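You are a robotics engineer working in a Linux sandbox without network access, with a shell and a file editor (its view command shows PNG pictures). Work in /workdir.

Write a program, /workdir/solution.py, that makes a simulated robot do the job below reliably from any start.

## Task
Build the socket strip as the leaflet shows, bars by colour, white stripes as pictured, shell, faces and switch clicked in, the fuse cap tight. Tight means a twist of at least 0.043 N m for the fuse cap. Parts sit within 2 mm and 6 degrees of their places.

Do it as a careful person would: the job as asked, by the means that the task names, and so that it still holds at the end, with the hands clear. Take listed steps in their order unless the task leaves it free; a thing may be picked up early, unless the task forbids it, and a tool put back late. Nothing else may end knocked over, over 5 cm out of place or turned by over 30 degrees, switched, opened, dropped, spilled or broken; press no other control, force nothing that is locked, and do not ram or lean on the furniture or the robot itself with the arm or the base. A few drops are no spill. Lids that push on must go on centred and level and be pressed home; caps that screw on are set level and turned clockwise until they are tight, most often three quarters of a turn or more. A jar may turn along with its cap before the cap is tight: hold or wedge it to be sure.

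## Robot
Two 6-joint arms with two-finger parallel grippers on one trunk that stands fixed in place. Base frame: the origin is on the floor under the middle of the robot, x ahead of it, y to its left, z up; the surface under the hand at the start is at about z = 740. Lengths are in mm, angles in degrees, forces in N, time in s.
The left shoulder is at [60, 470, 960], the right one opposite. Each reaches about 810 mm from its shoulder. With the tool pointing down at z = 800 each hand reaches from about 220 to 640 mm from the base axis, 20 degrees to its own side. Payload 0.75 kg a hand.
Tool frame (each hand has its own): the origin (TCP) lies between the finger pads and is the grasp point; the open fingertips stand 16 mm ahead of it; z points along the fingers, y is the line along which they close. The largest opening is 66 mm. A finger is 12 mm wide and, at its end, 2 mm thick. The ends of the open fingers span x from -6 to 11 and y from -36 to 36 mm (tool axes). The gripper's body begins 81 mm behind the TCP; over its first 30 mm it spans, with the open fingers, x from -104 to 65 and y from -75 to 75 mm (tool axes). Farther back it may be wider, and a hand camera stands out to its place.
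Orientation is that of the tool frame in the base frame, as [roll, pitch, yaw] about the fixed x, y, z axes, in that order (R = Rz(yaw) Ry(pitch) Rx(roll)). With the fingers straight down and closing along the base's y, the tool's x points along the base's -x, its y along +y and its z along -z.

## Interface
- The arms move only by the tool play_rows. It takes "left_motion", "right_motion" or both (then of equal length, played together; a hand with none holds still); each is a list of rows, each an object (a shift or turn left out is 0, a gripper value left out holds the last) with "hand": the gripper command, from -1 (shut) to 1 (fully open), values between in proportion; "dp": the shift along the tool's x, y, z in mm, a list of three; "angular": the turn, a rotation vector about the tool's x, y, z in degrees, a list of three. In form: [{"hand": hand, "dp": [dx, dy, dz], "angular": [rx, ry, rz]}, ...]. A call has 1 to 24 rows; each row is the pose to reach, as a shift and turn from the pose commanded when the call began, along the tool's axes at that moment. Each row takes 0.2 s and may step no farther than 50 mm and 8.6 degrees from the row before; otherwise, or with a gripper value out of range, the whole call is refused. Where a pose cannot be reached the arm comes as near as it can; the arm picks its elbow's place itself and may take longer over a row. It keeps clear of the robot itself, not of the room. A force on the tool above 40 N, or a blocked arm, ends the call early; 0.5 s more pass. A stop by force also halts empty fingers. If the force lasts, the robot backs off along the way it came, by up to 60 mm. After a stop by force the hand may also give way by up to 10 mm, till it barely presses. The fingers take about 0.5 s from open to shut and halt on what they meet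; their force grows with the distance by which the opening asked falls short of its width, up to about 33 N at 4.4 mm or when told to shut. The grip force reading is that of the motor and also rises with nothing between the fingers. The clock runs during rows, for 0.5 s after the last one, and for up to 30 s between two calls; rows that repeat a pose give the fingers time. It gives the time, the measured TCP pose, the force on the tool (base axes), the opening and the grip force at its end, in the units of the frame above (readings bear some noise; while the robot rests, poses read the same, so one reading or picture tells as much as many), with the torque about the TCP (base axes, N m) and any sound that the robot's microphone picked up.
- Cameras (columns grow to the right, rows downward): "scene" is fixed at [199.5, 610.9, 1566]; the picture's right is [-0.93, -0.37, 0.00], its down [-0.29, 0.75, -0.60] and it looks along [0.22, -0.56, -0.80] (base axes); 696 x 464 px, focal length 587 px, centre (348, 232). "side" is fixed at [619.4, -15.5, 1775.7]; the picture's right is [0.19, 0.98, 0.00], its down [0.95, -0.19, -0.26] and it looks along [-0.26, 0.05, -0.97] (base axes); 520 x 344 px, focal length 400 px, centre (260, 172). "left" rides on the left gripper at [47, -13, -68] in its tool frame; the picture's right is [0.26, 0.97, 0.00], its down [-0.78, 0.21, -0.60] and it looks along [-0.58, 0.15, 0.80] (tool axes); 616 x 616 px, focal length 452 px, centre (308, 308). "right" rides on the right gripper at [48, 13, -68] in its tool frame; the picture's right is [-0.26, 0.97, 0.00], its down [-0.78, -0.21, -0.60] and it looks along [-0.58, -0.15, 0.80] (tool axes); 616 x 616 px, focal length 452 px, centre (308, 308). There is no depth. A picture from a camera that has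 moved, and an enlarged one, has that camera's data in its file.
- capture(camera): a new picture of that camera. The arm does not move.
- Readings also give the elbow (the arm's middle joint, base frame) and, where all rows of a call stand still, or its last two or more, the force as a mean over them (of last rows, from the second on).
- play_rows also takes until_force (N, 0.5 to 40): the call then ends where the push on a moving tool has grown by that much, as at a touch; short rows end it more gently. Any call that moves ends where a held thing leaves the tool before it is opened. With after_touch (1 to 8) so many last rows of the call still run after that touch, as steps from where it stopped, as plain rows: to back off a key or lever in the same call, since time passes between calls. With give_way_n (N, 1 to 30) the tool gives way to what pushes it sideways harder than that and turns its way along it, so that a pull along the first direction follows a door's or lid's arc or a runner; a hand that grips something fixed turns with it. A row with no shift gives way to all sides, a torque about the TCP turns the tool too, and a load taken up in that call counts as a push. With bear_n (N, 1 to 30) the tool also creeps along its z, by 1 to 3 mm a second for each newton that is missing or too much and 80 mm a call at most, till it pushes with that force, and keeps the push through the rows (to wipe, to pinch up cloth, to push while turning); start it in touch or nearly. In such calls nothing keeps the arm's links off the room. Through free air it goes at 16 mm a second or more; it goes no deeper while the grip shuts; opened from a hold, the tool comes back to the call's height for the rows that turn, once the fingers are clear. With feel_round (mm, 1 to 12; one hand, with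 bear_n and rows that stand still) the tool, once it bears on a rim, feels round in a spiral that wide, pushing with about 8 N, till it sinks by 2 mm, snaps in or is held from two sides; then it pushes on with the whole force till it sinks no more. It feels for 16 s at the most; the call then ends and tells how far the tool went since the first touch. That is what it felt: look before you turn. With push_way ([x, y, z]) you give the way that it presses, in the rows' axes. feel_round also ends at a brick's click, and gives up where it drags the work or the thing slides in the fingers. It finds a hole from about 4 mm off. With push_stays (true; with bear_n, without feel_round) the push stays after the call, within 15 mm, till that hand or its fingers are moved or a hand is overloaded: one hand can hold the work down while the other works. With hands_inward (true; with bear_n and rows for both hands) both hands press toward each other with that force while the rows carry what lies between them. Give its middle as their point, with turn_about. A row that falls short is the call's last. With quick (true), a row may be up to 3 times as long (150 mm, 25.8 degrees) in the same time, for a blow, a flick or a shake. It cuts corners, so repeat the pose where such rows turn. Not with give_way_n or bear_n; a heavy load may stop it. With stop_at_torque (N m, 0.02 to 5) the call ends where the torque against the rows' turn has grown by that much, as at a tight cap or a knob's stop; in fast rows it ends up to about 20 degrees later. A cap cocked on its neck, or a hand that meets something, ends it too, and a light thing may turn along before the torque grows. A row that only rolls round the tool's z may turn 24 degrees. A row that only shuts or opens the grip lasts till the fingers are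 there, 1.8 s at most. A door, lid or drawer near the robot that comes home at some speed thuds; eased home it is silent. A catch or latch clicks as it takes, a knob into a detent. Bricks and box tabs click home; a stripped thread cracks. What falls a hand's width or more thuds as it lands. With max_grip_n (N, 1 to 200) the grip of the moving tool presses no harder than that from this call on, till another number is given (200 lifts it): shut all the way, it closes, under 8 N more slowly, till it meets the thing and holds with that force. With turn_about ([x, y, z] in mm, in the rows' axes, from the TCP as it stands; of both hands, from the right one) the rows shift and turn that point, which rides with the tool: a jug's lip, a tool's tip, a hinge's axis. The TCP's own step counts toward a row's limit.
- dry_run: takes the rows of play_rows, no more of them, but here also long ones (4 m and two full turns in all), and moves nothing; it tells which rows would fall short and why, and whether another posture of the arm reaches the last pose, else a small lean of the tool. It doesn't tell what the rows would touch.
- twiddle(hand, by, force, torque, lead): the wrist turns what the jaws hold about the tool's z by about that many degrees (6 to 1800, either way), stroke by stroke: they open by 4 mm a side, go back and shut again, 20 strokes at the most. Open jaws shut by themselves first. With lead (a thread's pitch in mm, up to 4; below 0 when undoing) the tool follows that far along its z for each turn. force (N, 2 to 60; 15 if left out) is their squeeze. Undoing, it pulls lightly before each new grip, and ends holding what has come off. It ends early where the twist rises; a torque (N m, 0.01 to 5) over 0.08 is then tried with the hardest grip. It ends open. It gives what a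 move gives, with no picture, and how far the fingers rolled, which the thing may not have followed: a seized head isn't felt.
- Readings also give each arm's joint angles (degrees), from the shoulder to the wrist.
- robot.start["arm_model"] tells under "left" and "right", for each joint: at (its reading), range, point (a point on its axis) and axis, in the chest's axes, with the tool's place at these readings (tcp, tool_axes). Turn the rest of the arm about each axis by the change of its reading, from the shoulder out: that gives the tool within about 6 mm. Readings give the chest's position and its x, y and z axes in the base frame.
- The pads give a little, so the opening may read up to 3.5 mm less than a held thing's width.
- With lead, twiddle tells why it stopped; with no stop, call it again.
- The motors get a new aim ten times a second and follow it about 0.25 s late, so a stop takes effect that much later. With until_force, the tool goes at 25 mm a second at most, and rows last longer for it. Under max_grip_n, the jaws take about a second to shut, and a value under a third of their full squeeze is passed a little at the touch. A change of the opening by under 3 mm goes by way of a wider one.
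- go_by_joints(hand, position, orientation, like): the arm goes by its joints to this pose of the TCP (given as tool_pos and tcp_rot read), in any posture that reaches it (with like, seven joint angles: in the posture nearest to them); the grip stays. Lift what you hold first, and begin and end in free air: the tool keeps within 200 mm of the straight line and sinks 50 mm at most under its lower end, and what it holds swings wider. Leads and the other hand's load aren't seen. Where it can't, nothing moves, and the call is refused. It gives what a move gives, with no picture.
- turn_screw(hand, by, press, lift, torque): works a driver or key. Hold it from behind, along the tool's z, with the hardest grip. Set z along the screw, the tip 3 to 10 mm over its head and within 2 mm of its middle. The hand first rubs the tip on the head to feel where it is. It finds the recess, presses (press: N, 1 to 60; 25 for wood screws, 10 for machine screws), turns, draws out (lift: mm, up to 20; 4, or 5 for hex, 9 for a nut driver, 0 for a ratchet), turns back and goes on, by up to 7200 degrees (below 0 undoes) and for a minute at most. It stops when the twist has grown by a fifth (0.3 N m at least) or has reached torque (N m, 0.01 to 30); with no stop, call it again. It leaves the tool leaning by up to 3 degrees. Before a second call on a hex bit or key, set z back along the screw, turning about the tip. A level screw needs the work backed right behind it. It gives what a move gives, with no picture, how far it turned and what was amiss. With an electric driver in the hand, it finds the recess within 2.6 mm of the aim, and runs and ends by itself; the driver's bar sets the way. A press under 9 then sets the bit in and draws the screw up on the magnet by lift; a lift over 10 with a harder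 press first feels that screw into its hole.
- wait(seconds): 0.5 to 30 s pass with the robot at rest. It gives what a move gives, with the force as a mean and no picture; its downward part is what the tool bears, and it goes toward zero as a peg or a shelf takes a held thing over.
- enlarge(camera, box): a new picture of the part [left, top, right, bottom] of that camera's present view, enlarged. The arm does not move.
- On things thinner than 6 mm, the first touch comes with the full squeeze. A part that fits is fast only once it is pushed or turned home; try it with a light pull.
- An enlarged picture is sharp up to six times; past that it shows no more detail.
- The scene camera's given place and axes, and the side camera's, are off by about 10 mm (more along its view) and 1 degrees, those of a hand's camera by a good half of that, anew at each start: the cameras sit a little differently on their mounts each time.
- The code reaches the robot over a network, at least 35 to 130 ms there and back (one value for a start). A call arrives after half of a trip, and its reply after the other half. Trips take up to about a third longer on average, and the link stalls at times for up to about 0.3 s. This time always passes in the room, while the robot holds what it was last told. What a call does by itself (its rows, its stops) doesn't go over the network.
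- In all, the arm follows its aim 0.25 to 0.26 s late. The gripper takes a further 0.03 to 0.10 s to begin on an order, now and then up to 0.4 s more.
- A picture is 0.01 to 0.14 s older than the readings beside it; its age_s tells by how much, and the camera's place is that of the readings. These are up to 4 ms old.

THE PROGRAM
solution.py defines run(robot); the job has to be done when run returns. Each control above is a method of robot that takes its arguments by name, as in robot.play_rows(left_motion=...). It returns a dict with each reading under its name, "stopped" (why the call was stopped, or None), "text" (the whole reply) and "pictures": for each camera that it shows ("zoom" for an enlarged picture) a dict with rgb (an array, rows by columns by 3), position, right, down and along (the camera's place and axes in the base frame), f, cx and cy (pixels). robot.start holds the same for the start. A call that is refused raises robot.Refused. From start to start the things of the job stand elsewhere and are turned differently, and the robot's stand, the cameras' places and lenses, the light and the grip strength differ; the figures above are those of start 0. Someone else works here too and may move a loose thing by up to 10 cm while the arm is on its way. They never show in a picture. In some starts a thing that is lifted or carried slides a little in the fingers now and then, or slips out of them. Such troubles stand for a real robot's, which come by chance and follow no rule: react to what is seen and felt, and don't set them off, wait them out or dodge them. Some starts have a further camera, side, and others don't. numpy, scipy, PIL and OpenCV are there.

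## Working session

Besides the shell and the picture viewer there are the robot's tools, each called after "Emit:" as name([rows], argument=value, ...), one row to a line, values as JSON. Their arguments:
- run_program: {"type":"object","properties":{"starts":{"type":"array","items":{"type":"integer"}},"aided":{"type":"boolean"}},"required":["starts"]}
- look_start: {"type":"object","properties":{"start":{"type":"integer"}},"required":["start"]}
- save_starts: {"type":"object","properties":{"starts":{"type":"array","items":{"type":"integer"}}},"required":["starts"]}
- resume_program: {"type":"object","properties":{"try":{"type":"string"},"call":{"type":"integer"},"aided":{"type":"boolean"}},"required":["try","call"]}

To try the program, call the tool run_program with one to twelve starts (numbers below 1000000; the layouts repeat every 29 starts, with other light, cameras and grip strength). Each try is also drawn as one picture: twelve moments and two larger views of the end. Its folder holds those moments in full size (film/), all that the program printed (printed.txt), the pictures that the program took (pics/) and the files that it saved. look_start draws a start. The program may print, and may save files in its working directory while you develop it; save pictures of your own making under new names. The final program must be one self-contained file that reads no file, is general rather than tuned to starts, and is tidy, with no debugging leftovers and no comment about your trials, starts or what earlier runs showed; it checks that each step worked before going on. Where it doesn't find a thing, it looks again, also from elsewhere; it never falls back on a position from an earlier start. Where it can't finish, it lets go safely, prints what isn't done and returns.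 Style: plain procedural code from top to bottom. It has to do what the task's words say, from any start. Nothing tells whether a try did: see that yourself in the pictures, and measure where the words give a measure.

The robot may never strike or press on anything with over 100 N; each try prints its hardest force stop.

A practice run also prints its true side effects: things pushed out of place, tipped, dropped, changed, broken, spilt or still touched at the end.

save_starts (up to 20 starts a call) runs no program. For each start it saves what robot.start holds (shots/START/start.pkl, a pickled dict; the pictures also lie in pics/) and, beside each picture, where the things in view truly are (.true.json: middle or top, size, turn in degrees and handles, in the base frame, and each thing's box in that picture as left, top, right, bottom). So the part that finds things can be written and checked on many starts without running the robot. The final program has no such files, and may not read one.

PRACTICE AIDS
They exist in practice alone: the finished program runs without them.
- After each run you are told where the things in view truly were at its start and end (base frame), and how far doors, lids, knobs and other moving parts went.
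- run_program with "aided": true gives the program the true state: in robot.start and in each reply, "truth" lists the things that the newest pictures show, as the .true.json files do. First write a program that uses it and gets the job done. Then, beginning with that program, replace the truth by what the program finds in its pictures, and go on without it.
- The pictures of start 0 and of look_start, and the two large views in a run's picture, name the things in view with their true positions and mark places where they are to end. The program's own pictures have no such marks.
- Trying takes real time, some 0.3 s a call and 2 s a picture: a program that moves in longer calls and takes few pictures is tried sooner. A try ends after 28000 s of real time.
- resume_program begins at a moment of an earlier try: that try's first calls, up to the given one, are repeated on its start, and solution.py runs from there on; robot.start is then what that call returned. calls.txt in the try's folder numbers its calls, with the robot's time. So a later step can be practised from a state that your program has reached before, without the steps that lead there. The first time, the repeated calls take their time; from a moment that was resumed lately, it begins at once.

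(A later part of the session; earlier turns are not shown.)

```bash
cd /workdir; cat src/30_arms.py src/40_vision.py
```

```text
# ---------------------------------------------------------------------------- arms

UPPER_ARM = np.array([59.55, 0, 300])
FOREARM, WRIST_TO_TCP = 300.0, 199.7
JOINT_LOW = np.array([-100, -60, 24, -120, 14, -168])
JOINT_HIGH = np.array([100, 69.5, 160, 120, 119, 168])
COMPLIANCE = np.array([0.6, 0.3, 0.26, 0.9, 0.9, 0.9])  # degrees per N m


def shoulder(hand):
    return np.array([60.0, 470 * SIDE[hand], 960])


def pose_at(hand, q):
    """The tool's pose at these six joint angles."""
    s = -SIDE[hand]
    R = about(2, s * q[..., 0]) @ about(1, q[..., 1])
    p = shoulder(hand) + R @ UPPER_ARM
    R = R @ about(1, q[..., 2])
    p = p + R[..., 2] * FOREARM
    R = R @ about(2, s * q[..., 3]) @ about(1, q[..., 4])
    return pose(p + R[..., 2] * WRIST_TO_TCP, R @ about(2, s * q[..., 5]))


def joints_at(hand, T):
    """The inverse of pose_at. Beyond its reach the arm is stretched toward the pose."""
    wrist = T[..., :3, 3] - T[..., :3, 2] * WRIST_TO_TCP - shoulder(hand)
    upper, crook = norm(UPPER_ARM), np.arctan2(UPPER_ARM[0], UPPER_ARM[2])
    waist = np.degrees(np.arctan2(wrist[..., 1], wrist[..., 0]))
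    cosine = (np.sum(wrist**2, -1) - upper**2 - FOREARM**2) / (2 * upper * FOREARM)
    bend = np.arccos(np.clip(cosine, -1, 1))
    lean = np.arctan2(norm(wrist[..., :2], axis=-1), wrist[..., 2])
    lean = lean - np.arctan2(FOREARM * np.sin(bend), upper + FOREARM * np.cos(bend))
    M = np.swapaxes(about(2, waist) @ about(1, np.degrees(lean + bend)), -1, -2) @ T[..., :3, :3]
    s = -SIDE[hand]
    return np.degrees(np.stack([
        s * np.radians(waist), lean - crook, bend + crook, s * np.arctan2(M[..., 1, 2], M[..., 0, 2]),
        np.arccos(np.clip(M[..., 2, 2], -1, 1)), s * np.arctan2(M[..., 2, 1], -M[..., 2, 0])], -1))


def true_pose(hand, q, errors=None):
    """Where the tool truly is at these readings. Errors: joint offsets, shift, camera mount."""
    errors = ARM[hand]["errors"] if errors is None else errors
    return moved(pose_at(hand, q + errors[..., :6]), errors[..., 6:9])


def mount(hand, errors=None):
    """The camera's pose in the tool frame."""
    errors = ARM[hand]["errors"] if errors is None else errors
    return ARM[hand]["given_mount"] @ pose(errors[..., 9:12], rotation(errors[..., 12:15]))


def joints_for(hand, T):
    errors = ARM[hand]["errors"]
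    return joints_at(hand, moved(T, -errors[6:9])) - errors[:6]


def within_range(q, margin=0):
    margin = margin * np.array([1, 0.25, 1, 1, 1, 1])
    return ((q > JOINT_LOW + margin) & (q < JOINT_HIGH - margin)).all(-1)


def tool(hand):
    return true_pose(hand, ARM[hand]["q"])


def read_pose(reply, hand):
    R = Rotation.from_euler("xyz", reply[hand + "_tcp_rot"], degrees=True).as_matrix()
    return pose(reply[hand + "_tool_pos"], R)


def take_in(reply, active=None):
    """Keeps a reply's readings. After a stop the moving arm is aimed at where it stands."""
    STATE["reply"] = reply
    for hand in HANDS:
        arm = ARM[hand]
        arm["q"] = joints_at(hand, read_pose(reply, hand))
        arm["width"] = reply[hand + "_gripper_width"]
        if hand == active and reply["stopped"]:
            arm["aim"] = arm["q"].copy()
    return reply


def trailing(q, way):
    """How far joints that move this way (-1 to 1) stay off their aim, by weight and friction."""
    upper, fore, roll, pitch = np.radians([q[1] + 11, q[1] + q[2], q[3], q[4]])
    hand = np.sin(fore) * np.cos(pitch) + np.cos(fore) * np.sin(pitch) * np.cos(roll)
    load = np.array([1, np.sin(upper), np.sin(fore), hand])
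    sag = [0, load @ [0.26, 0.95, 0.55, 0.14], load @ [0.04, 0, 0.46, 0.08],
           -0.4 * np.sin(fore) * np.sin(roll) * np.sin(pitch),
           0.38 * (np.sin(fore) * np.cos(roll) * np.cos(pitch) + np.cos(fore) * np.sin(pitch)), 0]
    friction = [0.24, load @ [0.31, 0.47, 0.11, 0.08], 0.45, 0.15, 0.15, 0.22]
    return np.array(sag) - way * np.array(friction)


def play(hand, aims, grip=None, **options):
    """Plays one row for each of these joint aims."""
    arm = ARM[hand]
    back = inv(pose_at(hand, arm["aim"]))
    rows = []
    for aim in aims:
        step = back @ pose_at(hand, aim)
        rows.append({"dp": step[:3, 3].tolist(), "angular": turn_of(step).tolist()})
        if grip is not None:
            rows[-1]["hand"] = float(np.clip(grip / 33 - 1, -1, 1))
    reply = STATE["robot"].play_rows(**{hand + "_motion": rows}, **options)
    arm["aim"] = np.array(aims[-1])
    return take_in(reply, hand)


def aims_along(hand, path):
    """The joint aims that make the joints pass through these readings despite their friction."""
    aims, last, way = [], ARM[hand]["q"], np.zeros(6)
    for q in path:
        moving = np.abs(q - last) > 0.05
        way = np.where(moving, np.sign(q - last), way)
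        last = np.where(moving, q, last)
        aims.append(q - trailing(q, way) - ARM[hand]["bias"])
    return aims


def follow(hand, path, grip=None, **options):
    """Moves through these joint readings, one row each. Tells whether it was not stopped."""
    aims = [ARM[hand]["aim"]]
    for aim in aims_along(hand, path):
        step = inv(pose_at(hand, aims[-1])) @ pose_at(hand, aim)
        count = int(max(norm(step[:3, 3]) / 46, norm(turn_of(step)) / 8.2)) + 1
        aims += list(np.linspace(aims[-1], aim, count + 1)[1:])
    for first in range(1, len(aims), 20):
        if play(hand, aims[first:first + 20], grip, **options)["stopped"]:
            return False
    return True


def straight(hand, start, end, pace):
    """Joint readings along a straight line of the tool, in steps of at most pace."""
    turn = turn_of(end @ inv(start))
    shift = end[:3, 3] - start[:3, 3]
    count = int(max(norm(shift) / pace, norm(turn) / min(7, pace))) + 1
    u = np.arange(1, count + 1)[:, None] / count
    return list(joints_for(hand, pose(start[:3, 3] + u * shift, rotation(u * turn) @ start[:3, :3])))


def rest(seconds=0.5):
    return take_in(STATE["robot"].wait(seconds=seconds))


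def error_at(hand, goal, point=16 * Z):
    """How far this point of the tool is from where it would be at the goal."""
    return apply(tool(hand), point) - apply(goal, point)


def descend(hand, goal, rise, grip=None, **options):
    """Comes down slowly to the pose from straight above it, and learns from what it misses."""
    top = moved(goal, rise * Z)
    path = straight(hand, tool(hand), top, 10)
    return follow(hand, path + path[-1:] + straight(hand, top, goal, 2.5), grip, **options)


def learn(hand, goal, gain=0.6):
    ARM[hand]["bias"] = ARM[hand]["bias"] + gain * np.clip(ARM[hand]["q"] - joints_for(hand, goal), -1, 1)


def settle(hand, goal, tolerance, grip=None, point=16 * Z):
    """Brings the point of the tool to its goal in free air."""
    for _ in range(6):
        if not descend(hand, goal, 8, grip):
            raise Trouble("the %s arm was stopped on its way down" % hand)
        learn(hand, goal)
        if norm(error_at(hand, goal, point) * [1, 1, 0.5]) < tolerance:
            return


def relax(hand):
    """Aims the arm at where it stands, so that it presses on nothing."""
    follow(hand, [ARM[hand]["q"]] * 2)


def press(hand, point, newtons):
    """Presses straight down at this point of the tool. Tells whether something clicked."""
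    q = ARM[hand]["q"]
    lever = (apply(pose_at(hand, q + np.eye(6)), point) - apply(pose_at(hand, q), point))[:, 2]
    push = -newtons * np.degrees(lever) / 1000 * COMPLIANCE
    aims = np.linspace(ARM[hand]["aim"], aims_along(hand, [q + push])[0], 6)
    return "click" in play(hand, [*aims[1:], aims[-1]])["text"]


def set_grip(hand, width, **options):
    return play(hand, [ARM[hand]["aim"]] * 2, width, **options)


def hand_hull():
    """Points on the shut hand in the tool frame, and how each shifts with the opening."""
    points = []
    for back in (0, 3, 6, 10, 14, 19, 25, 32, 40, 50, 70):
        rear, front, inner, outer = finger_section(0, back)
        points += [(x, side * y, 16 - back, side / 2) for x in np.linspace(rear, front, 4)
                   for y in (inner, outer) for side in (-1, 1)]
    for xs, ys, zs in (((-28, 30), np.linspace(-76, 76, 7), (-80, -112)),
                       ((40, 66), (-27, 0, 27), (-62, -92)),
                       ((-105, -75, -45), (-26, 0, 26), (-98, -140)),
                       ((-32, 32), (-36, 36), (-150, -200, -235))):
        points += [(x, y, z, 0) for x in xs for y in ys for z in zs]
    return np.array(points)[:, :3], np.array(points)[:, 3:] * Y


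HAND_POINTS, HAND_SPREAD = hand_hull()


def hand_points(width):
    return HAND_POINTS + np.asarray(width)[..., None, None] * HAND_SPREAD


def hull_of(kind):
    """Points on the outer edges of a part."""
    model = MODEL[kind]
    points = model["P"][model["convex"]]
    return points[:: max(1, len(points) // 150)]


def carried_points(hand):
    points = hand_points(ARM[hand]["width"])
    held = ARM[hand]["held"]
    if held:
        points = np.r_[points, apply(ARM[hand]["grip"], hull_of(THING[held]["kind"]))]
    return points


def raised(hand, T, points, level):
    """The pose above T with all points above the level, drawn in to stay within reach."""
    T = moved(T, Z * max(0, level - apply(T, points)[:, 2].min()))
    inward = unit((shoulder(hand) - T[:3, 3] + T[:3, 2] * WRIST_TO_TCP) * [1, 1, 0])
    while joints_for(hand, T)[2] < JOINT_LOW[2]:
        T = moved(T, 3 * inward)
    return T


def travel(hand, goal, grip=None, level=BOARD_Z + 80):
    """Goes to the pose over the top of everything on the table."""
    points = carried_points(hand)
    start = tool(hand)
    ARM[hand]["bias"] = np.zeros(6)
    first, last = raised(hand, start, points, level), raised(hand, goal, points, level)
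    a, b = joints_for(hand, first), joints_for(hand, last)
    way = pose_at(hand, np.linspace(a, b, 21))
    step = inv(way[:-1]) @ way[1:]
    count = int(20 * max(norm(step[:, :3, 3], axis=1).max() / 40, norm(turn_of(step), axis=1).max() / 7.5))
    path = straight(hand, start, first, 25) if norm(first - start) > 1 else []
    path += [joints_for(hand, raised(hand, true_pose(hand, q), points, level))
             for q in np.linspace(a, b, count + 2)[1:]]
    if norm(last - goal) > 1:
        path += straight(hand, last, goal, 15)
    if not follow(hand, path + path[-1:], grip):
        raise Trouble("the %s arm was stopped on its way" % hand)
    miss = ARM[hand]["q"] - path[-1]
    ARM[hand]["aim"] += miss - np.clip(miss, -0.4, 0.4)


def park(hand):
    goal = downward([330, 420 * SIDE[hand], 960], -15 * SIDE[hand])
    if norm(tool(hand)[:3, 3] - goal[:3, 3]) > 40:
        travel(hand, goal)


def bring(hand, goal, grip=None):
    """Travels with one arm, the other being out of its way."""
    park(HANDS[1 - HANDS.index(hand)])
    STATE["active"] = hand
    travel(hand, goal, grip)


# ---------------------------------------------------------------------------- fitting models

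WIDE = ((2, 6), (2, 4), (1, 5), (1, 3), (0, 4), (0, 2))  # pyramid level, reach in its pixels
NARROW = WIDE[2:]


def camera_pose(picture):
    axes = np.array([picture["right"], picture["down"], picture["along"]]).T
    return pose(picture["position"], Rotation.from_matrix(axes).as_matrix())


def make_view(hand, picture):
    view = dict(hand=hand, rgb=picture["rgb"], f=picture["f"], width=ARM[hand]["width"],
                centre=np.array([picture["cx"], picture["cy"]]) - 0.5,
                q=joints_at(hand, camera_pose(picture) @ inv(ARM[hand]["given_mount"])))
    update_view(view)
    return view


def update_view(view):
    """Sets the view's camera pose by the calibration, and masks the fingers."""
    hand = view["hand"]
    view["tool"] = true_pose(hand, view["q"])
    view["camera"] = view["tool"] @ mount(hand)
    view["free"] = np.ones(view["rgb"].shape[:2], np.uint8)
    for side in (-1, 1):
        for backs in ((0, 45), (45, 72)):
            corners = []
            for back in backs:
                rear, front, inner, outer = finger_section(view["width"], back)
                corners += [(x, side * y, 16 - back) for y in (inner, outer)
                            for x in (rear, front + 8 * (back > 45))]
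            pixels = project(view, apply(view["tool"], np.array(corners))).clip(-9000, 9000)
            cv2.fillConvexPoly(view["free"], cv2.convexHull(np.round(pixels).astype(np.int32)), 0)
    view["free"] = cv2.erode(view["free"], np.ones((9, 9), np.uint8))


def snap(hand, point=None, radius=0):
    """A new view; given a point, enlarged to this radius around it."""
    if point is None:
        return make_view(hand, STATE["robot"].capture(camera=hand)["pictures"][hand])
    lens = ARM[hand]["lens"]
    p = apply(inv(tool(hand) @ mount(hand)), point)
    size = lens["size"]
    half = np.clip(lens["f"] * radius / p[2], size / 10, size / 2)
    u, v = np.clip(p[:2] / p[2] * lens["f"] + [lens["cx"], lens["cy"]], half, size - half)
    part = [int(u - half), int(v - half), int(u - half) + int(2 * half), int(v - half) + int(2 * half)]
    return make_view(hand, STATE["robot"].enlarge(camera=hand, box=part)["pictures"]["zoom"])


def snap_blank(hand):
    """A view without a picture, to tell what the camera would see."""
    lens = ARM[hand]["lens"]
    view = dict(hand=hand, rgb=np.zeros((lens["size"],) * 2), f=lens["f"], width=ARM[hand]["width"],
                centre=np.array([lens["cx"], lens["cy"]]), q=ARM[hand]["q"])
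    update_view(view)
    return view


def pyramid(view, level):
    if "levels" not in view:
        view["levels"] = [cv2.GaussianBlur(np.log(view["rgb"].astype(np.float32) + 20), (0, 0), 0.7)]
    while len(view["levels"]) <= level:
        view["levels"].append(cv2.pyrDown(view["levels"][-1]))
    return view["levels"][level]


def project(view, points):
    Q = apply(inv(view["camera"]), points)
    return Q[..., :2] / np.maximum(Q[..., 2:], 1) * view["f"] + view["centre"]


def in_sight(view, pixels):
    u, v = np.round(pixels).clip(-1, 9999).astype(int).T
    rows, columns = view["free"].shape
    seen = (u > 3) & (v > 3) & (u < columns - 4) & (v < rows - 4)
    seen[seen] = view["free"][v[seen], u[seen]] > 0
    return seen


def edge_normals(Q, D):
    """Unit normals in the picture of edges with these places and directions in the camera frame."""
    tangent = D[..., :2] - Q[..., :2] / Q[..., 2:] * D[..., 2:]
    return unit(tangent)[..., ::-1] * [1, -1], norm(tangent, axis=-1)


def edges_in_view(view, model, T, screens=()):
    """The model's edges that are in sight: points, pixels, normals there and weights."""
    eye = view["camera"][:3, 3]
    P, D, W = visible_edges(model, apply(inv(T), eye))
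    P, R = apply(T, P), view["camera"][:3, :3]
    Q = (P - eye) @ R
    normal, length = edge_normals(Q, D @ T[:3, :3].T @ R)
    pixels = project(view, P)
    keep = in_sight(view, pixels) & (length > 0.15) & (Q[:, 2] > 20)
    for kind, place in screens:
        back = inv(place)
        ahead = P[keep] + 0.8 * unit(eye - P[keep])
        keep[keep] = ~screened(MODEL[kind], apply(back, ahead), apply(back, eye))
    return P[keep], pixels[keep], normal[keep], W[keep]


def edge_candidates(view, pixels, normal, level, reach):
    """Offsets and strengths of the three strongest edges along each normal."""
    steps = np.arange(-reach - 2, reach + 3)
    tangent = normal[:, ::-1] * [1, -1]
    grid = (pixels[:, None, None] / 2**level + steps[:, None] * normal[:, None, None]
            + np.array([-1.5, 0, 1.5])[:, None, None] * tangent[:, None, None])
    profile = cv2.remap(pyramid(view, level), grid.reshape(len(pixels), -1, 2).astype(np.float32), None,
                        cv2.INTER_LINEAR, borderMode=cv2.BORDER_REPLICATE)
    profile = profile.reshape(len(pixels), 3, -1, 3).mean(1)
    slope = norm(profile[:, 2:] - profile[:, :-2], axis=2)
    a, b, c = slope[:, :-2], slope[:, 1:-1], slope[:, 2:]
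    strength = np.where((b >= a) & (b > c), b, 0)
    offset = steps[2:-2] + np.clip(0.5 * (a - c) / np.minimum(a - 2 * b + c, -1e-6), -1, 1)
    best = np.argsort(-strength, 1)[:, :3]
    return np.take_along_axis(offset, best, 1) * 2**level, np.take_along_axis(strength, best, 1)


def belief(shift, turn, axes=np.eye(3)):
    """The weight of a prior pose that is known to within this shift and turn along the axes."""
    weight = np.zeros((6, 6))
    weight[:3, :3] = axes / np.square(shift) @ axes.T
    weight[3:, 3:] = axes / np.square(turn) @ axes.T
    return weight


def fit(views, model, T, prior, stages=WIDE, screens=(), expected=None):
    """Fits a model's edges to the views. Gives the pose, a score (0 to 1) and the fit's weight."""
    expected = T if expected is None else expected
    for level, reach in stages:
        centre = apply(T, model["mid"])
        drift = np.r_[centre - apply(expected, model["mid"]), turn_of(T @ inv(expected))]
        rows = []
        for view in views:
            P, pixels, normal, W = edges_in_view(view, model, T, screens)
            if len(P):
                Q = apply(inv(view["camera"]), P)
                slope = np.c_[normal, -np.sum(normal * Q[:, :2], 1) / Q[:, 2]] * view["f"] / Q[:, 2:]
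                slope = slope @ view["camera"][:3, :3].T
                J = np.c_[slope, np.radians(np.cross(P - centre, slope))]
                rows.append((J, W) + edge_candidates(view, pixels, normal, level, reach))
        if sum(len(row[0]) for row in rows) < 12:
            return T, 0.0, np.zeros((6, 6))
        J, W, offset, strength = (np.concatenate(column) for column in zip(*rows))
        quality = (strength / (strength + 0.06)) ** 2
        step, index = np.zeros(6), np.arange(len(J))
        for scale in np.geomspace(0.7 * reach, max(0.9, 0.2 * reach), 5) * 2**level:
            match = quality / (1 + ((offset - (J @ step)[:, None]) / scale) ** 2) ** 2
            best = match.argmax(1)
            weight = match[index, best] * W * 0.25 / scale**2
            firmness = J.T @ (J * weight[:, None])
            step = np.linalg.solve(firmness + prior, J.T @ (weight * offset[index, best]) - prior @ drift)
        T = nudged(T, step, centre)
    return T, float(match[index, best] @ W / W.sum()), firmness


def edge_maps(view, level, margin):
    """For twelve directions, how much of an edge with that normal each pixel shows."""
    gx, gy = (cv2.Sobel(pyramid(view, level), cv2.CV_32F, *d) / 4 for d in ((1, 0), (0, 1)))
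    xx, xy, yy = (gx * gx).sum(2), (gx * gy).sum(2), (gy * gy).sum(2)
    strength, direction = np.sqrt(xx + yy), 0.5 * np.arctan2(2 * xy, xx - yy)
    strength = strength / (strength + 0.12) * view["free"][:: 2**level, :: 2**level]
    maps = [cv2.GaussianBlur(strength * np.cos(direction - k * np.float32(np.pi / 12)) ** 8, (0, 0), 0.7)
            for k in range(12)]
    maps = np.pad(maps, ((0, 0), (margin, margin + 1), (margin, margin + 1)))
    return np.lib.stride_tricks.sliding_window_view(maps, (2 * margin + 1,) * 2, (1, 2))


def direction_bins(normal):
    return np.round(np.arctan2(normal[..., 1], normal[..., 0]) * 12 / np.pi).astype(int) % 12


def slide(view, model, guesses, level, margin, screens=()):
    """Slides each guess over the picture to where its edges match best; the best come first."""
    maps = edge_maps(view, level, margin)
    found = []
    for T in guesses:
        P, pixels, normal, W = edges_in_view(view, model, T, screens)
        some = slice(None, None, len(P) // 300 + 1)
        if len(P) > 12:
            u, v = np.round(pixels[some] / 2**level).astype(int).T
            score = np.tensordot(W[some], maps[direction_bins(normal[some]), v, u], 1) / W[some].sum()
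            row, column = np.unravel_index(score.argmax(), score.shape)
            depth = apply(inv(view["camera"]), P)[:, 2].mean()
            shift = np.array([column - margin, row - margin, 0]) * 2**level * depth / view["f"]
            found.append((score.max(), moved(T, view["camera"][:3, :3] @ shift)))
    return [T for _, T in sorted(found, key=lambda pair: -pair[0])]


def best_fit(views, model, guesses, prior, **options):
    results = [fit(views, model, T, prior, **options) for T in guesses]
    return max(results, key=lambda result: result[1], default=(None, 0.0, None))
```

```bash
cd /workdir; cat src/50_survey.py src/60_finding.py
```

```text
# ---------------------------------------------------------------------------- survey

# Where the left hand's camera looks (x, y), from how far, and the tool's yaw and tilt.
SURVEY = ((470, 50, 400, -35, 0), (440, 90, 330, 90, -37), (440, 270, 390, -20, -20),
          (470, 60, 350, -105, -5), (460, 60, 390, 170, -35), (480, 250, 400, -175, -30))

ERROR_SIZES = np.array([0.5, 0.5, 0.5, 2.5, 2.5, 2.5, 10, 5, 5, 7, 7, 7, 1.2, 1.2, 1.2])
MAP_CELL = 2.0
MAP_XY = np.dstack(np.mgrid[200:800:MAP_CELL, -520:520:MAP_CELL])


def looking(hand, point, distance, yaw, tilt):
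    """The tool pose that has the point in the middle of the picture."""
    T = downward(np.zeros(3), yaw, tilt)
    camera = T @ mount(hand)
    return moved(T, point - camera[..., :3, 2] * distance - camera[..., :3, 3])


def begin(robot):
    STATE.update(robot=robot, sightings=[])
    for hand in HANDS:
        picture = robot.start["pictures"][hand]
        ARM[hand] = dict(errors=np.zeros(15), bias=np.zeros(6), held=None,
                         given_mount=inv(read_pose(robot.start, hand)) @ camera_pose(picture),
                         lens=dict(f=picture["f"], cx=picture["cx"], cy=picture["cy"], size=len(picture["rgb"])))
    take_in(robot.start)
    for hand in HANDS:
        q = ARM[hand]["q"]
        ARM[hand]["aim"] = q - trailing(q, np.zeros(6))


def plan_view(view, picture, z):
    """The picture laid onto the map's grid at this height, and where it is valid."""
    pixels = project(view, np.dstack([MAP_XY, np.full(MAP_XY.shape[:2], z)]))
    pixels = pixels.clip(-99, 9999).astype(np.float32)
    return (cv2.remap(picture, pixels, None, cv2.INTER_LINEAR),
            cv2.remap(view["free"], pixels, None, cv2.INTER_NEAREST).astype(np.float32))


def shell_guesses(view):
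    """Places and turns of light bars of a shell's size with something darker on both sides."""
    light, valid = plan_view(view, pyramid(view, 0).min(2), BOARD_Z + 18)
    layers = cv2.resize(np.dstack([light * valid, valid]), None, fx=0.5, fy=0.5, interpolation=cv2.INTER_AREA)
    middle = cv2.resize(MAP_XY, layers.shape[1::-1], interpolation=cv2.INTER_AREA)
    grid = np.dstack(np.mgrid[-35:36, -35:36]) * 2 * MAP_CELL
    yaws, scores = np.arange(0, 180, 6), []
    for yaw in yaws:
        along, across = np.moveaxis(grid @ about(2, yaw)[:2, :2], 2, 0)
        sums = [cv2.filter2D(layers, -1, np.float32(band / band.sum()), borderType=cv2.BORDER_CONSTANT)
                for band in ((abs(along) < 128) & (abs(across - y) < half)
                             for y, half in ((0, 24), (-41, 7), (41, 7)))]
        inner, *beside = (s[..., 0] / np.maximum(s[..., 1], 0.01) for s in sums)
        scores.append((inner - np.maximum(*beside)) * np.sqrt(sums[0][..., 1].clip(0)) * (sums[0][..., 1] > 0.3))
    score, yaw, guesses = np.max(scores, 0), yaws[np.argmax(scores, 0)], []
    for _ in range(3):
        cell = np.unravel_index(score.argmax(), score.shape)
        if score[cell] > 0.1:
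            guesses.append(flat(*middle[cell], BOARD_Z, yaw[cell]))
            along, across = np.moveaxis((middle - middle[cell]) @ about(2, yaw[cell])[:2, :2], 2, 0)
            score[(abs(along) < 200) & (abs(across) < 45)] = 0
    return guesses


def note_sighting(view, name, T, firmness):
    """Keeps a fitted pose of a landmark, or of the fingers, for the calibration."""
    spread_ = inv(firmness + belief(100, 30)) + inv(belief(0.3, 0.06))
    STATE["sightings"].append(dict(hand=view["hand"], q=view["q"], name=name, seen=inv(view["camera"]) @ T,
                                   root=np.linalg.cholesky(inv(spread_)).T))


def calibrate():
    """Finds the arms' errors with which all sightings show the landmarks flat and in one place."""
    sightings = STATE["sightings"]
    names = sorted({s["name"] for s in sightings} - {"fingers"})

    def sighted(s, errors):
        return true_pose(s["hand"], s["q"], errors) @ mount(s["hand"], errors) @ s["seen"]

    def misfit(s, x):
        errors = x[:, 15 * HANDS.index(s["hand"]):][:, :15]
        T = sighted(s, errors)
        if s["name"] == "fingers":
            expected, mid = true_pose(s["hand"], s["q"], errors), np.zeros(3)
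        else:
            place = x[:, 30 + 3 * names.index(s["name"]):]
            expected, mid = flat(place[:, 0], place[:, 1], BOARD_Z, place[:, 2]), MODEL[s["name"]]["mid"]
        return np.c_[apply(T, mid) - apply(expected, mid), turn_of(T @ inv(expected))] @ s["root"].T

    x = [ARM[hand]["errors"] for hand in HANDS]
    for name in names:
        T = np.array([sighted(s, ARM[s["hand"]]["errors"]) for s in sightings if s["name"] == name])
        typical = T[np.sqrt(norm((T[:, None] - T) * [90, 90, 90, 1], axis=(2, 3))).sum(1).argmin()]
        x.append([*typical[:2, 3], yaw_of(typical)])
    x = np.concatenate(x)
    weight = 1 / np.r_[ERROR_SIZES, ERROR_SIZES, np.full(3 * len(names), 1e4)] ** 2
    for tolerance in np.r_[np.geomspace(100, 4, 7), 4]:
        trials = x + np.r_[np.zeros((1, len(x))), np.eye(len(x)) * 1e-3]
        e = np.stack([misfit(s, trials) for s in sightings], 1)
        trust = 1 / (1 + (norm(e[0], axis=1) / tolerance) ** 2)
        e = (e * trust[:, None]).reshape(len(trials), -1)
        J = (e[1:] - e[0]).T / 1e-3
        x = x - np.linalg.solve(J.T @ J + np.diag(weight), J.T @ e[0] + weight * x)
    ARM["left"]["errors"], ARM["right"]["errors"] = x[:15], x[15:30]
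    for s, value in zip(sightings, trust):
        s["trust"] = value
    return {name: flat(a, b, BOARD_Z, yaw) for name, (a, b, yaw) in zip(names, x[30:].reshape(-1, 3))}


def find_shell(view, kind, guesses, prior):
    guesses = [T @ flat(x, 0, 0, yaw) for T in guesses for yaw in (0, 180) for x in (-40, 0, 40)]
    return best_fit([view], MODEL[kind], slide(view, MODEL[kind], guesses, 1, 14)[:3], prior)


def fused(views, pictures, z):
    """The mean of the views' pictures on the map."""
    layers = [plan_view(view, picture, z) for view, picture in zip(views, pictures)]
    count = sum(valid for _, valid in layers)
    return sum(layer * valid for layer, valid in layers) / np.maximum(count, 1), count > 0


def on_map(T, kind, margin=0):
    """The map's cells under a thing that lies flat."""
    local = (MAP_XY - T[:2, 3]) @ T[:2, :2]
    model = MODEL[kind]
    return ((local > model["low"][:2] - margin) & (local < model["high"][:2] + margin)).all(2)


def find_board(views, shell):
    """The board is the patch that has the colour of the shell's surroundings."""
    around = on_map(shell, "lower", 45) & ~on_map(shell, "lower", 20)
    layers = [plan_view(view, pyramid(view, 0), BOARD_Z) for view in views]
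    votes = count = 0
    for layer, valid in layers:
        ring = layer[around & (valid > 0)]
        if len(ring) > 300:
            darker = ring[ring[:, 1] <= np.median(ring[:, 1])]
            change = layer - np.median(darker, 0)
            alike = (abs(change[..., 1]) < 0.4) & (abs(change[..., 2] - change[..., 0]) < 0.12)
            votes, count = votes + alike * valid, count + valid
    patch = cv2.morphologyEx(np.uint8(votes > count / 2), cv2.MORPH_OPEN, np.ones((5, 5), np.uint8))
    labels = cv2.connectedComponents(patch)[1]
    cells = MAP_XY[labels == np.bincount(labels[around & (patch > 0)]).argmax()]
    middle, (length, width), yaw = cv2.minAreaRect(cells.astype(np.float32))
    guess = flat(*middle, BOARD_Z, yaw + 90 * (width > length))
    guesses = [guess @ flat(x, y, 0) for x in (0, -20, 20) for y in (0, -20, 20)]
    return best_fit(views, MODEL["board"], guesses, belief([20, 20, 0.1], [0.01, 0.01, 3]))[0]


def sight_landmarks(views, places):
    """Fits the landmarks and the fingers anew in each view, and calibrates by them."""
    STATE["sightings"] = []
    for view in views:
        for name, place in places.items():
            screens = [(other, T) for other, T in places.items() if other not in (name, "board")]
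            T, score, firmness = fit([view], MODEL[name], place, belief(10, 2), screens=screens)
            if score > 0.4:
                note_sighting(view, name, T, firmness)
        whole = dict(view, free=np.ones_like(view["free"]))
        T, score, firmness = fit([whole], finger_model(view["width"]), view["tool"], belief(3, 1))
        if score > 0.55:
            note_sighting(view, "fingers", T, firmness)
    places = calibrate()
    for view in views:
        update_view(view)
    return places


def calibrate_by(views):
    """Calibrates both arms by the shells and the board, and gives the places of these."""
    STATE["sightings"] = []
    for view in views:
        guesses = shell_guesses(view)
        found = {kind: find_shell(view, kind, guesses, belief(30, 6)) for kind in ("lower", "upper")}
        for kind, (T, score, firmness) in found.items():
            rivals = [other for U, other, _ in found.values()
                      if other > score > 0 and norm(U[:2, 3] - T[:2, 3]) < 60]
            if score > 0.5 and not rivals:
                note_sighting(view, kind, T, firmness)
    if {s["name"] for s in STATE["sightings"]} != {"lower", "upper"}:
        return None
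    places = calibrate()
    for view in views:
        update_view(view)
    places = sight_landmarks(views, places)
    places = sight_landmarks(views, dict(places, board=find_board(views, places["lower"])))
    for hand in HANDS:
        trusted = [s["name"] for s in STATE["sightings"] if s["hand"] == hand and s["trust"] > 0.5]
        if "fingers" not in trusted or len(trusted) - trusted.count("fingers") < 6:
            return None
    return places if len(places) == 3 else None


def survey_views(hand, shift=(0, 0)):
    views, side = [], SIDE[hand]
    for x, y, distance, yaw, tilt in SURVEY:
        goal = looking(hand, np.array([x + shift[0], side * y + shift[1], BOARD_Z]), distance, side * yaw, tilt)
        if within_range(joints_for(hand, goal)):
            bring(hand, goal, 66)
            views.append(snap(hand))
    return views


def look_at(point, radius, toward=Z, hands=HANDS, unlike=(), distance=190):
    """A close view of the point, from about the given direction and not from those of others."""
    yaw, tilt = (a.ravel() for a in np.meshgrid(np.arange(0, 360, 15), np.arange(-45, 31, 7.5)))
    options = []
    for hand in hands:
        poses = looking(hand, point, distance, yaw, tilt)
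        back = -(poses @ mount(hand))[:, :3, 2]
        lowest = apply(poses, hand_points(66))[..., 2].min(1)
        poses = moved(poses, back * (np.maximum(BOARD_Z + 80 - lowest, 0) / back[:, 2])[:, None])
        q = joints_for(hand, poses)
        cost = angle_between(back, toward) + 0.12 * abs(q - ARM[hand]["q"]).max(1)
        cost += 25 * (hand != STATE.get("active")) + 1000 * ~within_range(q, 3)
        cost += 4 * np.maximum(angle_between(back, Z) - 45, 0)
        for view in unlike:
            cost += 3 * np.maximum(40 - angle_between(back, view["camera"][:3, 3] - point), 0)
        options.append((cost.min(), hand, poses[cost.argmin()]))
    cost, hand, goal = min(options, key=lambda option: option[0])
    if cost >= 1000:
        raise Trouble("no camera reaches the place %s" % point.round())
    bring(hand, goal, 66)
    return snap(hand, point, radius)


# ---------------------------------------------------------------------------- finding the parts

PAINT = {"face": "blue", "shutter": "orange", "switch": "red", "inlet": "black", "holder": "black", "cap": "black"}


def balance_white(views):
    """Takes each camera's white from the upper shell."""
    top = on_map(THING["upper"]["pose"], "upper", -4)
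    for hand in HANDS:
        layers = [plan_view(view, view["rgb"], BOARD_Z + 23) for view in views if view["hand"] == hand]
        pixels = np.concatenate([layer[top & (valid > 0)] for layer, valid in layers])
        ARM[hand]["white"] = np.median(pixels, 0)


def ramp(value, zero, one):
    return np.clip((value - zero) / (one - zero), 0, 1).astype(np.float32)


def colours(view):
    """For each colour of the parts, how well every pixel matches it (0 to 1)."""
    if "colours" not in view:
        smooth = cv2.GaussianBlur(view["rgb"].astype(np.float32), (0, 0), 0.8)
        r, g, b = np.log((smooth + 6) / np.float32(ARM[view["hand"]]["white"] + 6)).transpose(2, 0, 1)
        warm, yellow = ramp(r - g, 0.4, 0.6), ramp(g - b, 0.15, 0.35)
        view["colours"] = dict(
            blue=ramp(b - g, 0.35, 0.6), orange=warm * yellow, red=warm * (1 - yellow),
            black=ramp(g, -0.45, -0.75) * ramp(abs(b - r - 0.02), 0.15, 0.09),
            wood=ramp(r - b, 0.2, 0.35) * (1 - warm))
    return view["colours"]


def corners_of(shape):
    form, _, low, high = shape
    ring = about(2, np.arange(45, 405, 90 if form == "box" else 22.5))[:, :, 0] * (2**0.5 if form == "box" else 1)
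    return (low + high) / 2 + np.r_[ring + Z, ring - Z] * (high - low) / 2


def painted(kind):
    """The corners of each of the blocks that bear the part's colour."""
    return [corners_of(shape) for shape in MODEL[kind]["shapes"][kind == "switch":] if shape[1]]


def patch_at(view, colour, point, radius):
    """The pixels of the patch of this colour that lies at the point."""
    scale = view["f"] / norm(point - view["camera"][:3, 3])
    rows, columns = np.indices(view["free"].shape)
    u, v = project(view, point)
    distance = np.hypot(columns - u, rows - v) / scale
    mask = np.uint8((colours(view)[colour] > 0.5) & (distance < radius)) * view["free"]
    brush = cv2.getStructuringElement(cv2.MORPH_ELLIPSE, (int(scale) * 2 + 1,) * 2)
    mask = cv2.morphologyEx(cv2.morphologyEx(mask, cv2.MORPH_CLOSE, brush), cv2.MORPH_OPEN, brush)
    labels = cv2.connectedComponents(mask)[1]
    votes = np.bincount(labels.ravel(), (mask * np.exp(-((distance / 12) ** 2))).ravel())
    return ndimage.binary_fill_holes((labels == votes.argmax()) & (mask > 0))


@lru_cache(None)
def all_turns():
    k = np.arange(110)
    downs = about(2, 137.5 * k) @ about(1, np.degrees(np.arccos((k + 0.5) / 55 - 1))) @ Z
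    tilts = np.array([swing(down, -Z) for down in np.r_[downs, np.eye(3), -np.eye(3)]])
    return (about(2, np.arange(0, 360, 12))[:, None] @ tilts).reshape(-1, 3, 3)


def outline_guesses(views, patches, kind):
    """Poses in which the part's outline fits the patches, with their misfits; the best come first."""
    normals, levels = [], []
    ways = about(2, np.arange(0, 360, 15))[:, :2, 0]
    for view, patch in zip(views, patches):
        pixels = cv2.convexHull(np.argwhere(patch)[:, ::-1].copy())[:, 0]
        reach = ((pixels - view["centre"]) @ ways.T).max(0) / view["f"]
        normals.append(unit(np.c_[ways, -reach]) @ view["camera"][:3, :3].T)
        levels.append(normals[-1] @ view["camera"][:3, 3])
    N, turns, points = np.concatenate(normals), all_turns(), np.concatenate(painted(kind))
    gap = np.concatenate(levels) - np.array([(N @ R @ points.T).max(1) for R in turns])
    weight = np.ones_like(gap)
    for _ in range(4):
        shift = np.linalg.solve((N.T * weight[:, None]) @ N + 1e-6 * np.eye(3), ((weight * gap) @ N)[..., None])[..., 0]
        weight = 1 / (1 + ((gap - shift @ N.T) / 1.5) ** 2)
    misfit, guesses = 1 - weight.mean(1), []
    for _ in range(20):
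        best = misfit.argmin()
        guesses.append((misfit[best], pose(shift[best], turns[best])))
        for alike in alike_seats(kind, pose(R=turns[best]))[:, :3, :3]:
            misfit[np.sum(turns * alike, (1, 2)) > 1 + 2 * np.cos(np.radians(25))] = 1
    return guesses


def overlap(view, patch, kind, T):
    """How well the part at this pose covers the patch (0 to 1)."""
    drawn = np.zeros(patch.shape, np.uint8)
    for corners in painted(kind):
        cv2.fillConvexPoly(drawn, cv2.convexHull(project(view, apply(T, corners)).clip(-999, 9999).astype(np.int32)), 1)
    drawn = drawn * view["free"] > 0
    return (drawn & patch).sum() / max((drawn | patch).sum(), 1)


def merit(views, patches, kind, T, score):
    """How well a fitted pose explains the views. Parts rest on something, mostly upright."""
    seen = np.mean([edges_in_view(view, MODEL[kind], T)[3].sum() for view in views]) * MODEL[kind]["spacing"]
    lowest = apply(T, hull_of(kind))[:, 2].min()
    value = np.mean([overlap(view, patch, kind, T) for view, patch in zip(views, patches)])
    value += (score - 0.15) * seen / (6 * norm(MODEL[kind]["high"] - MODEL[kind]["low"]))
    value += 0.01 * T[2, 2] - 0.03 * abs(lowest - np.clip(lowest, TABLE_Z - 2, BOARD_Z + 2))
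    if kind == "face":
        stripe = apply(T, spread(20, 2) * 10 * X + [0, 19, 15])
        for view in views:
            u, v = project(view, stripe).astype(int).clip(0, len(view["free"]) - 1).T
            value += 0.1 * (T[2, 2] > 0) * (1 - colours(view)["blue"][v, u].mean())
    return value


def recognise(views, point, kinds):
    """The merit and the pose of each of these kinds of part, taken for what lies at the point."""
    colour = PAINT[kinds[0]]
    patches = [patch_at(view, colour, point, 50 if colour == "blue" else 36) for view in views]
    views, patches = ([item for item, patch in zip(items, patches) if patch.sum() > 200] for items in (views, patches))
    if len(views) < 2:
        return {}
    guesses = {kind: outline_guesses(views, patches, kind) for kind in kinds}
    least = min(guesses[kind][0][0] for kind in kinds)
    found = {}
    for kind in kinds:
        poses = [T for misfit, T in guesses[kind] if misfit < least + 0.25]
        for stages, keep in ((WIDE[:4], 6), (WIDE[2:], 1)):
            fits = [fit(views, MODEL[kind], T, belief(3, 10), stages)[:2] for T in poses]
            ranked = sorted(((merit(views, patches, kind, *pair), pair[0]) for pair in fits), key=lambda pair: -pair[0])
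            poses = [T for _, T in ranked[:keep]]
        if poses:
            found[kind] = ranked[0]
            say("     ", kind, np.round([r[0] for r in ranked], 2))
    return found
```

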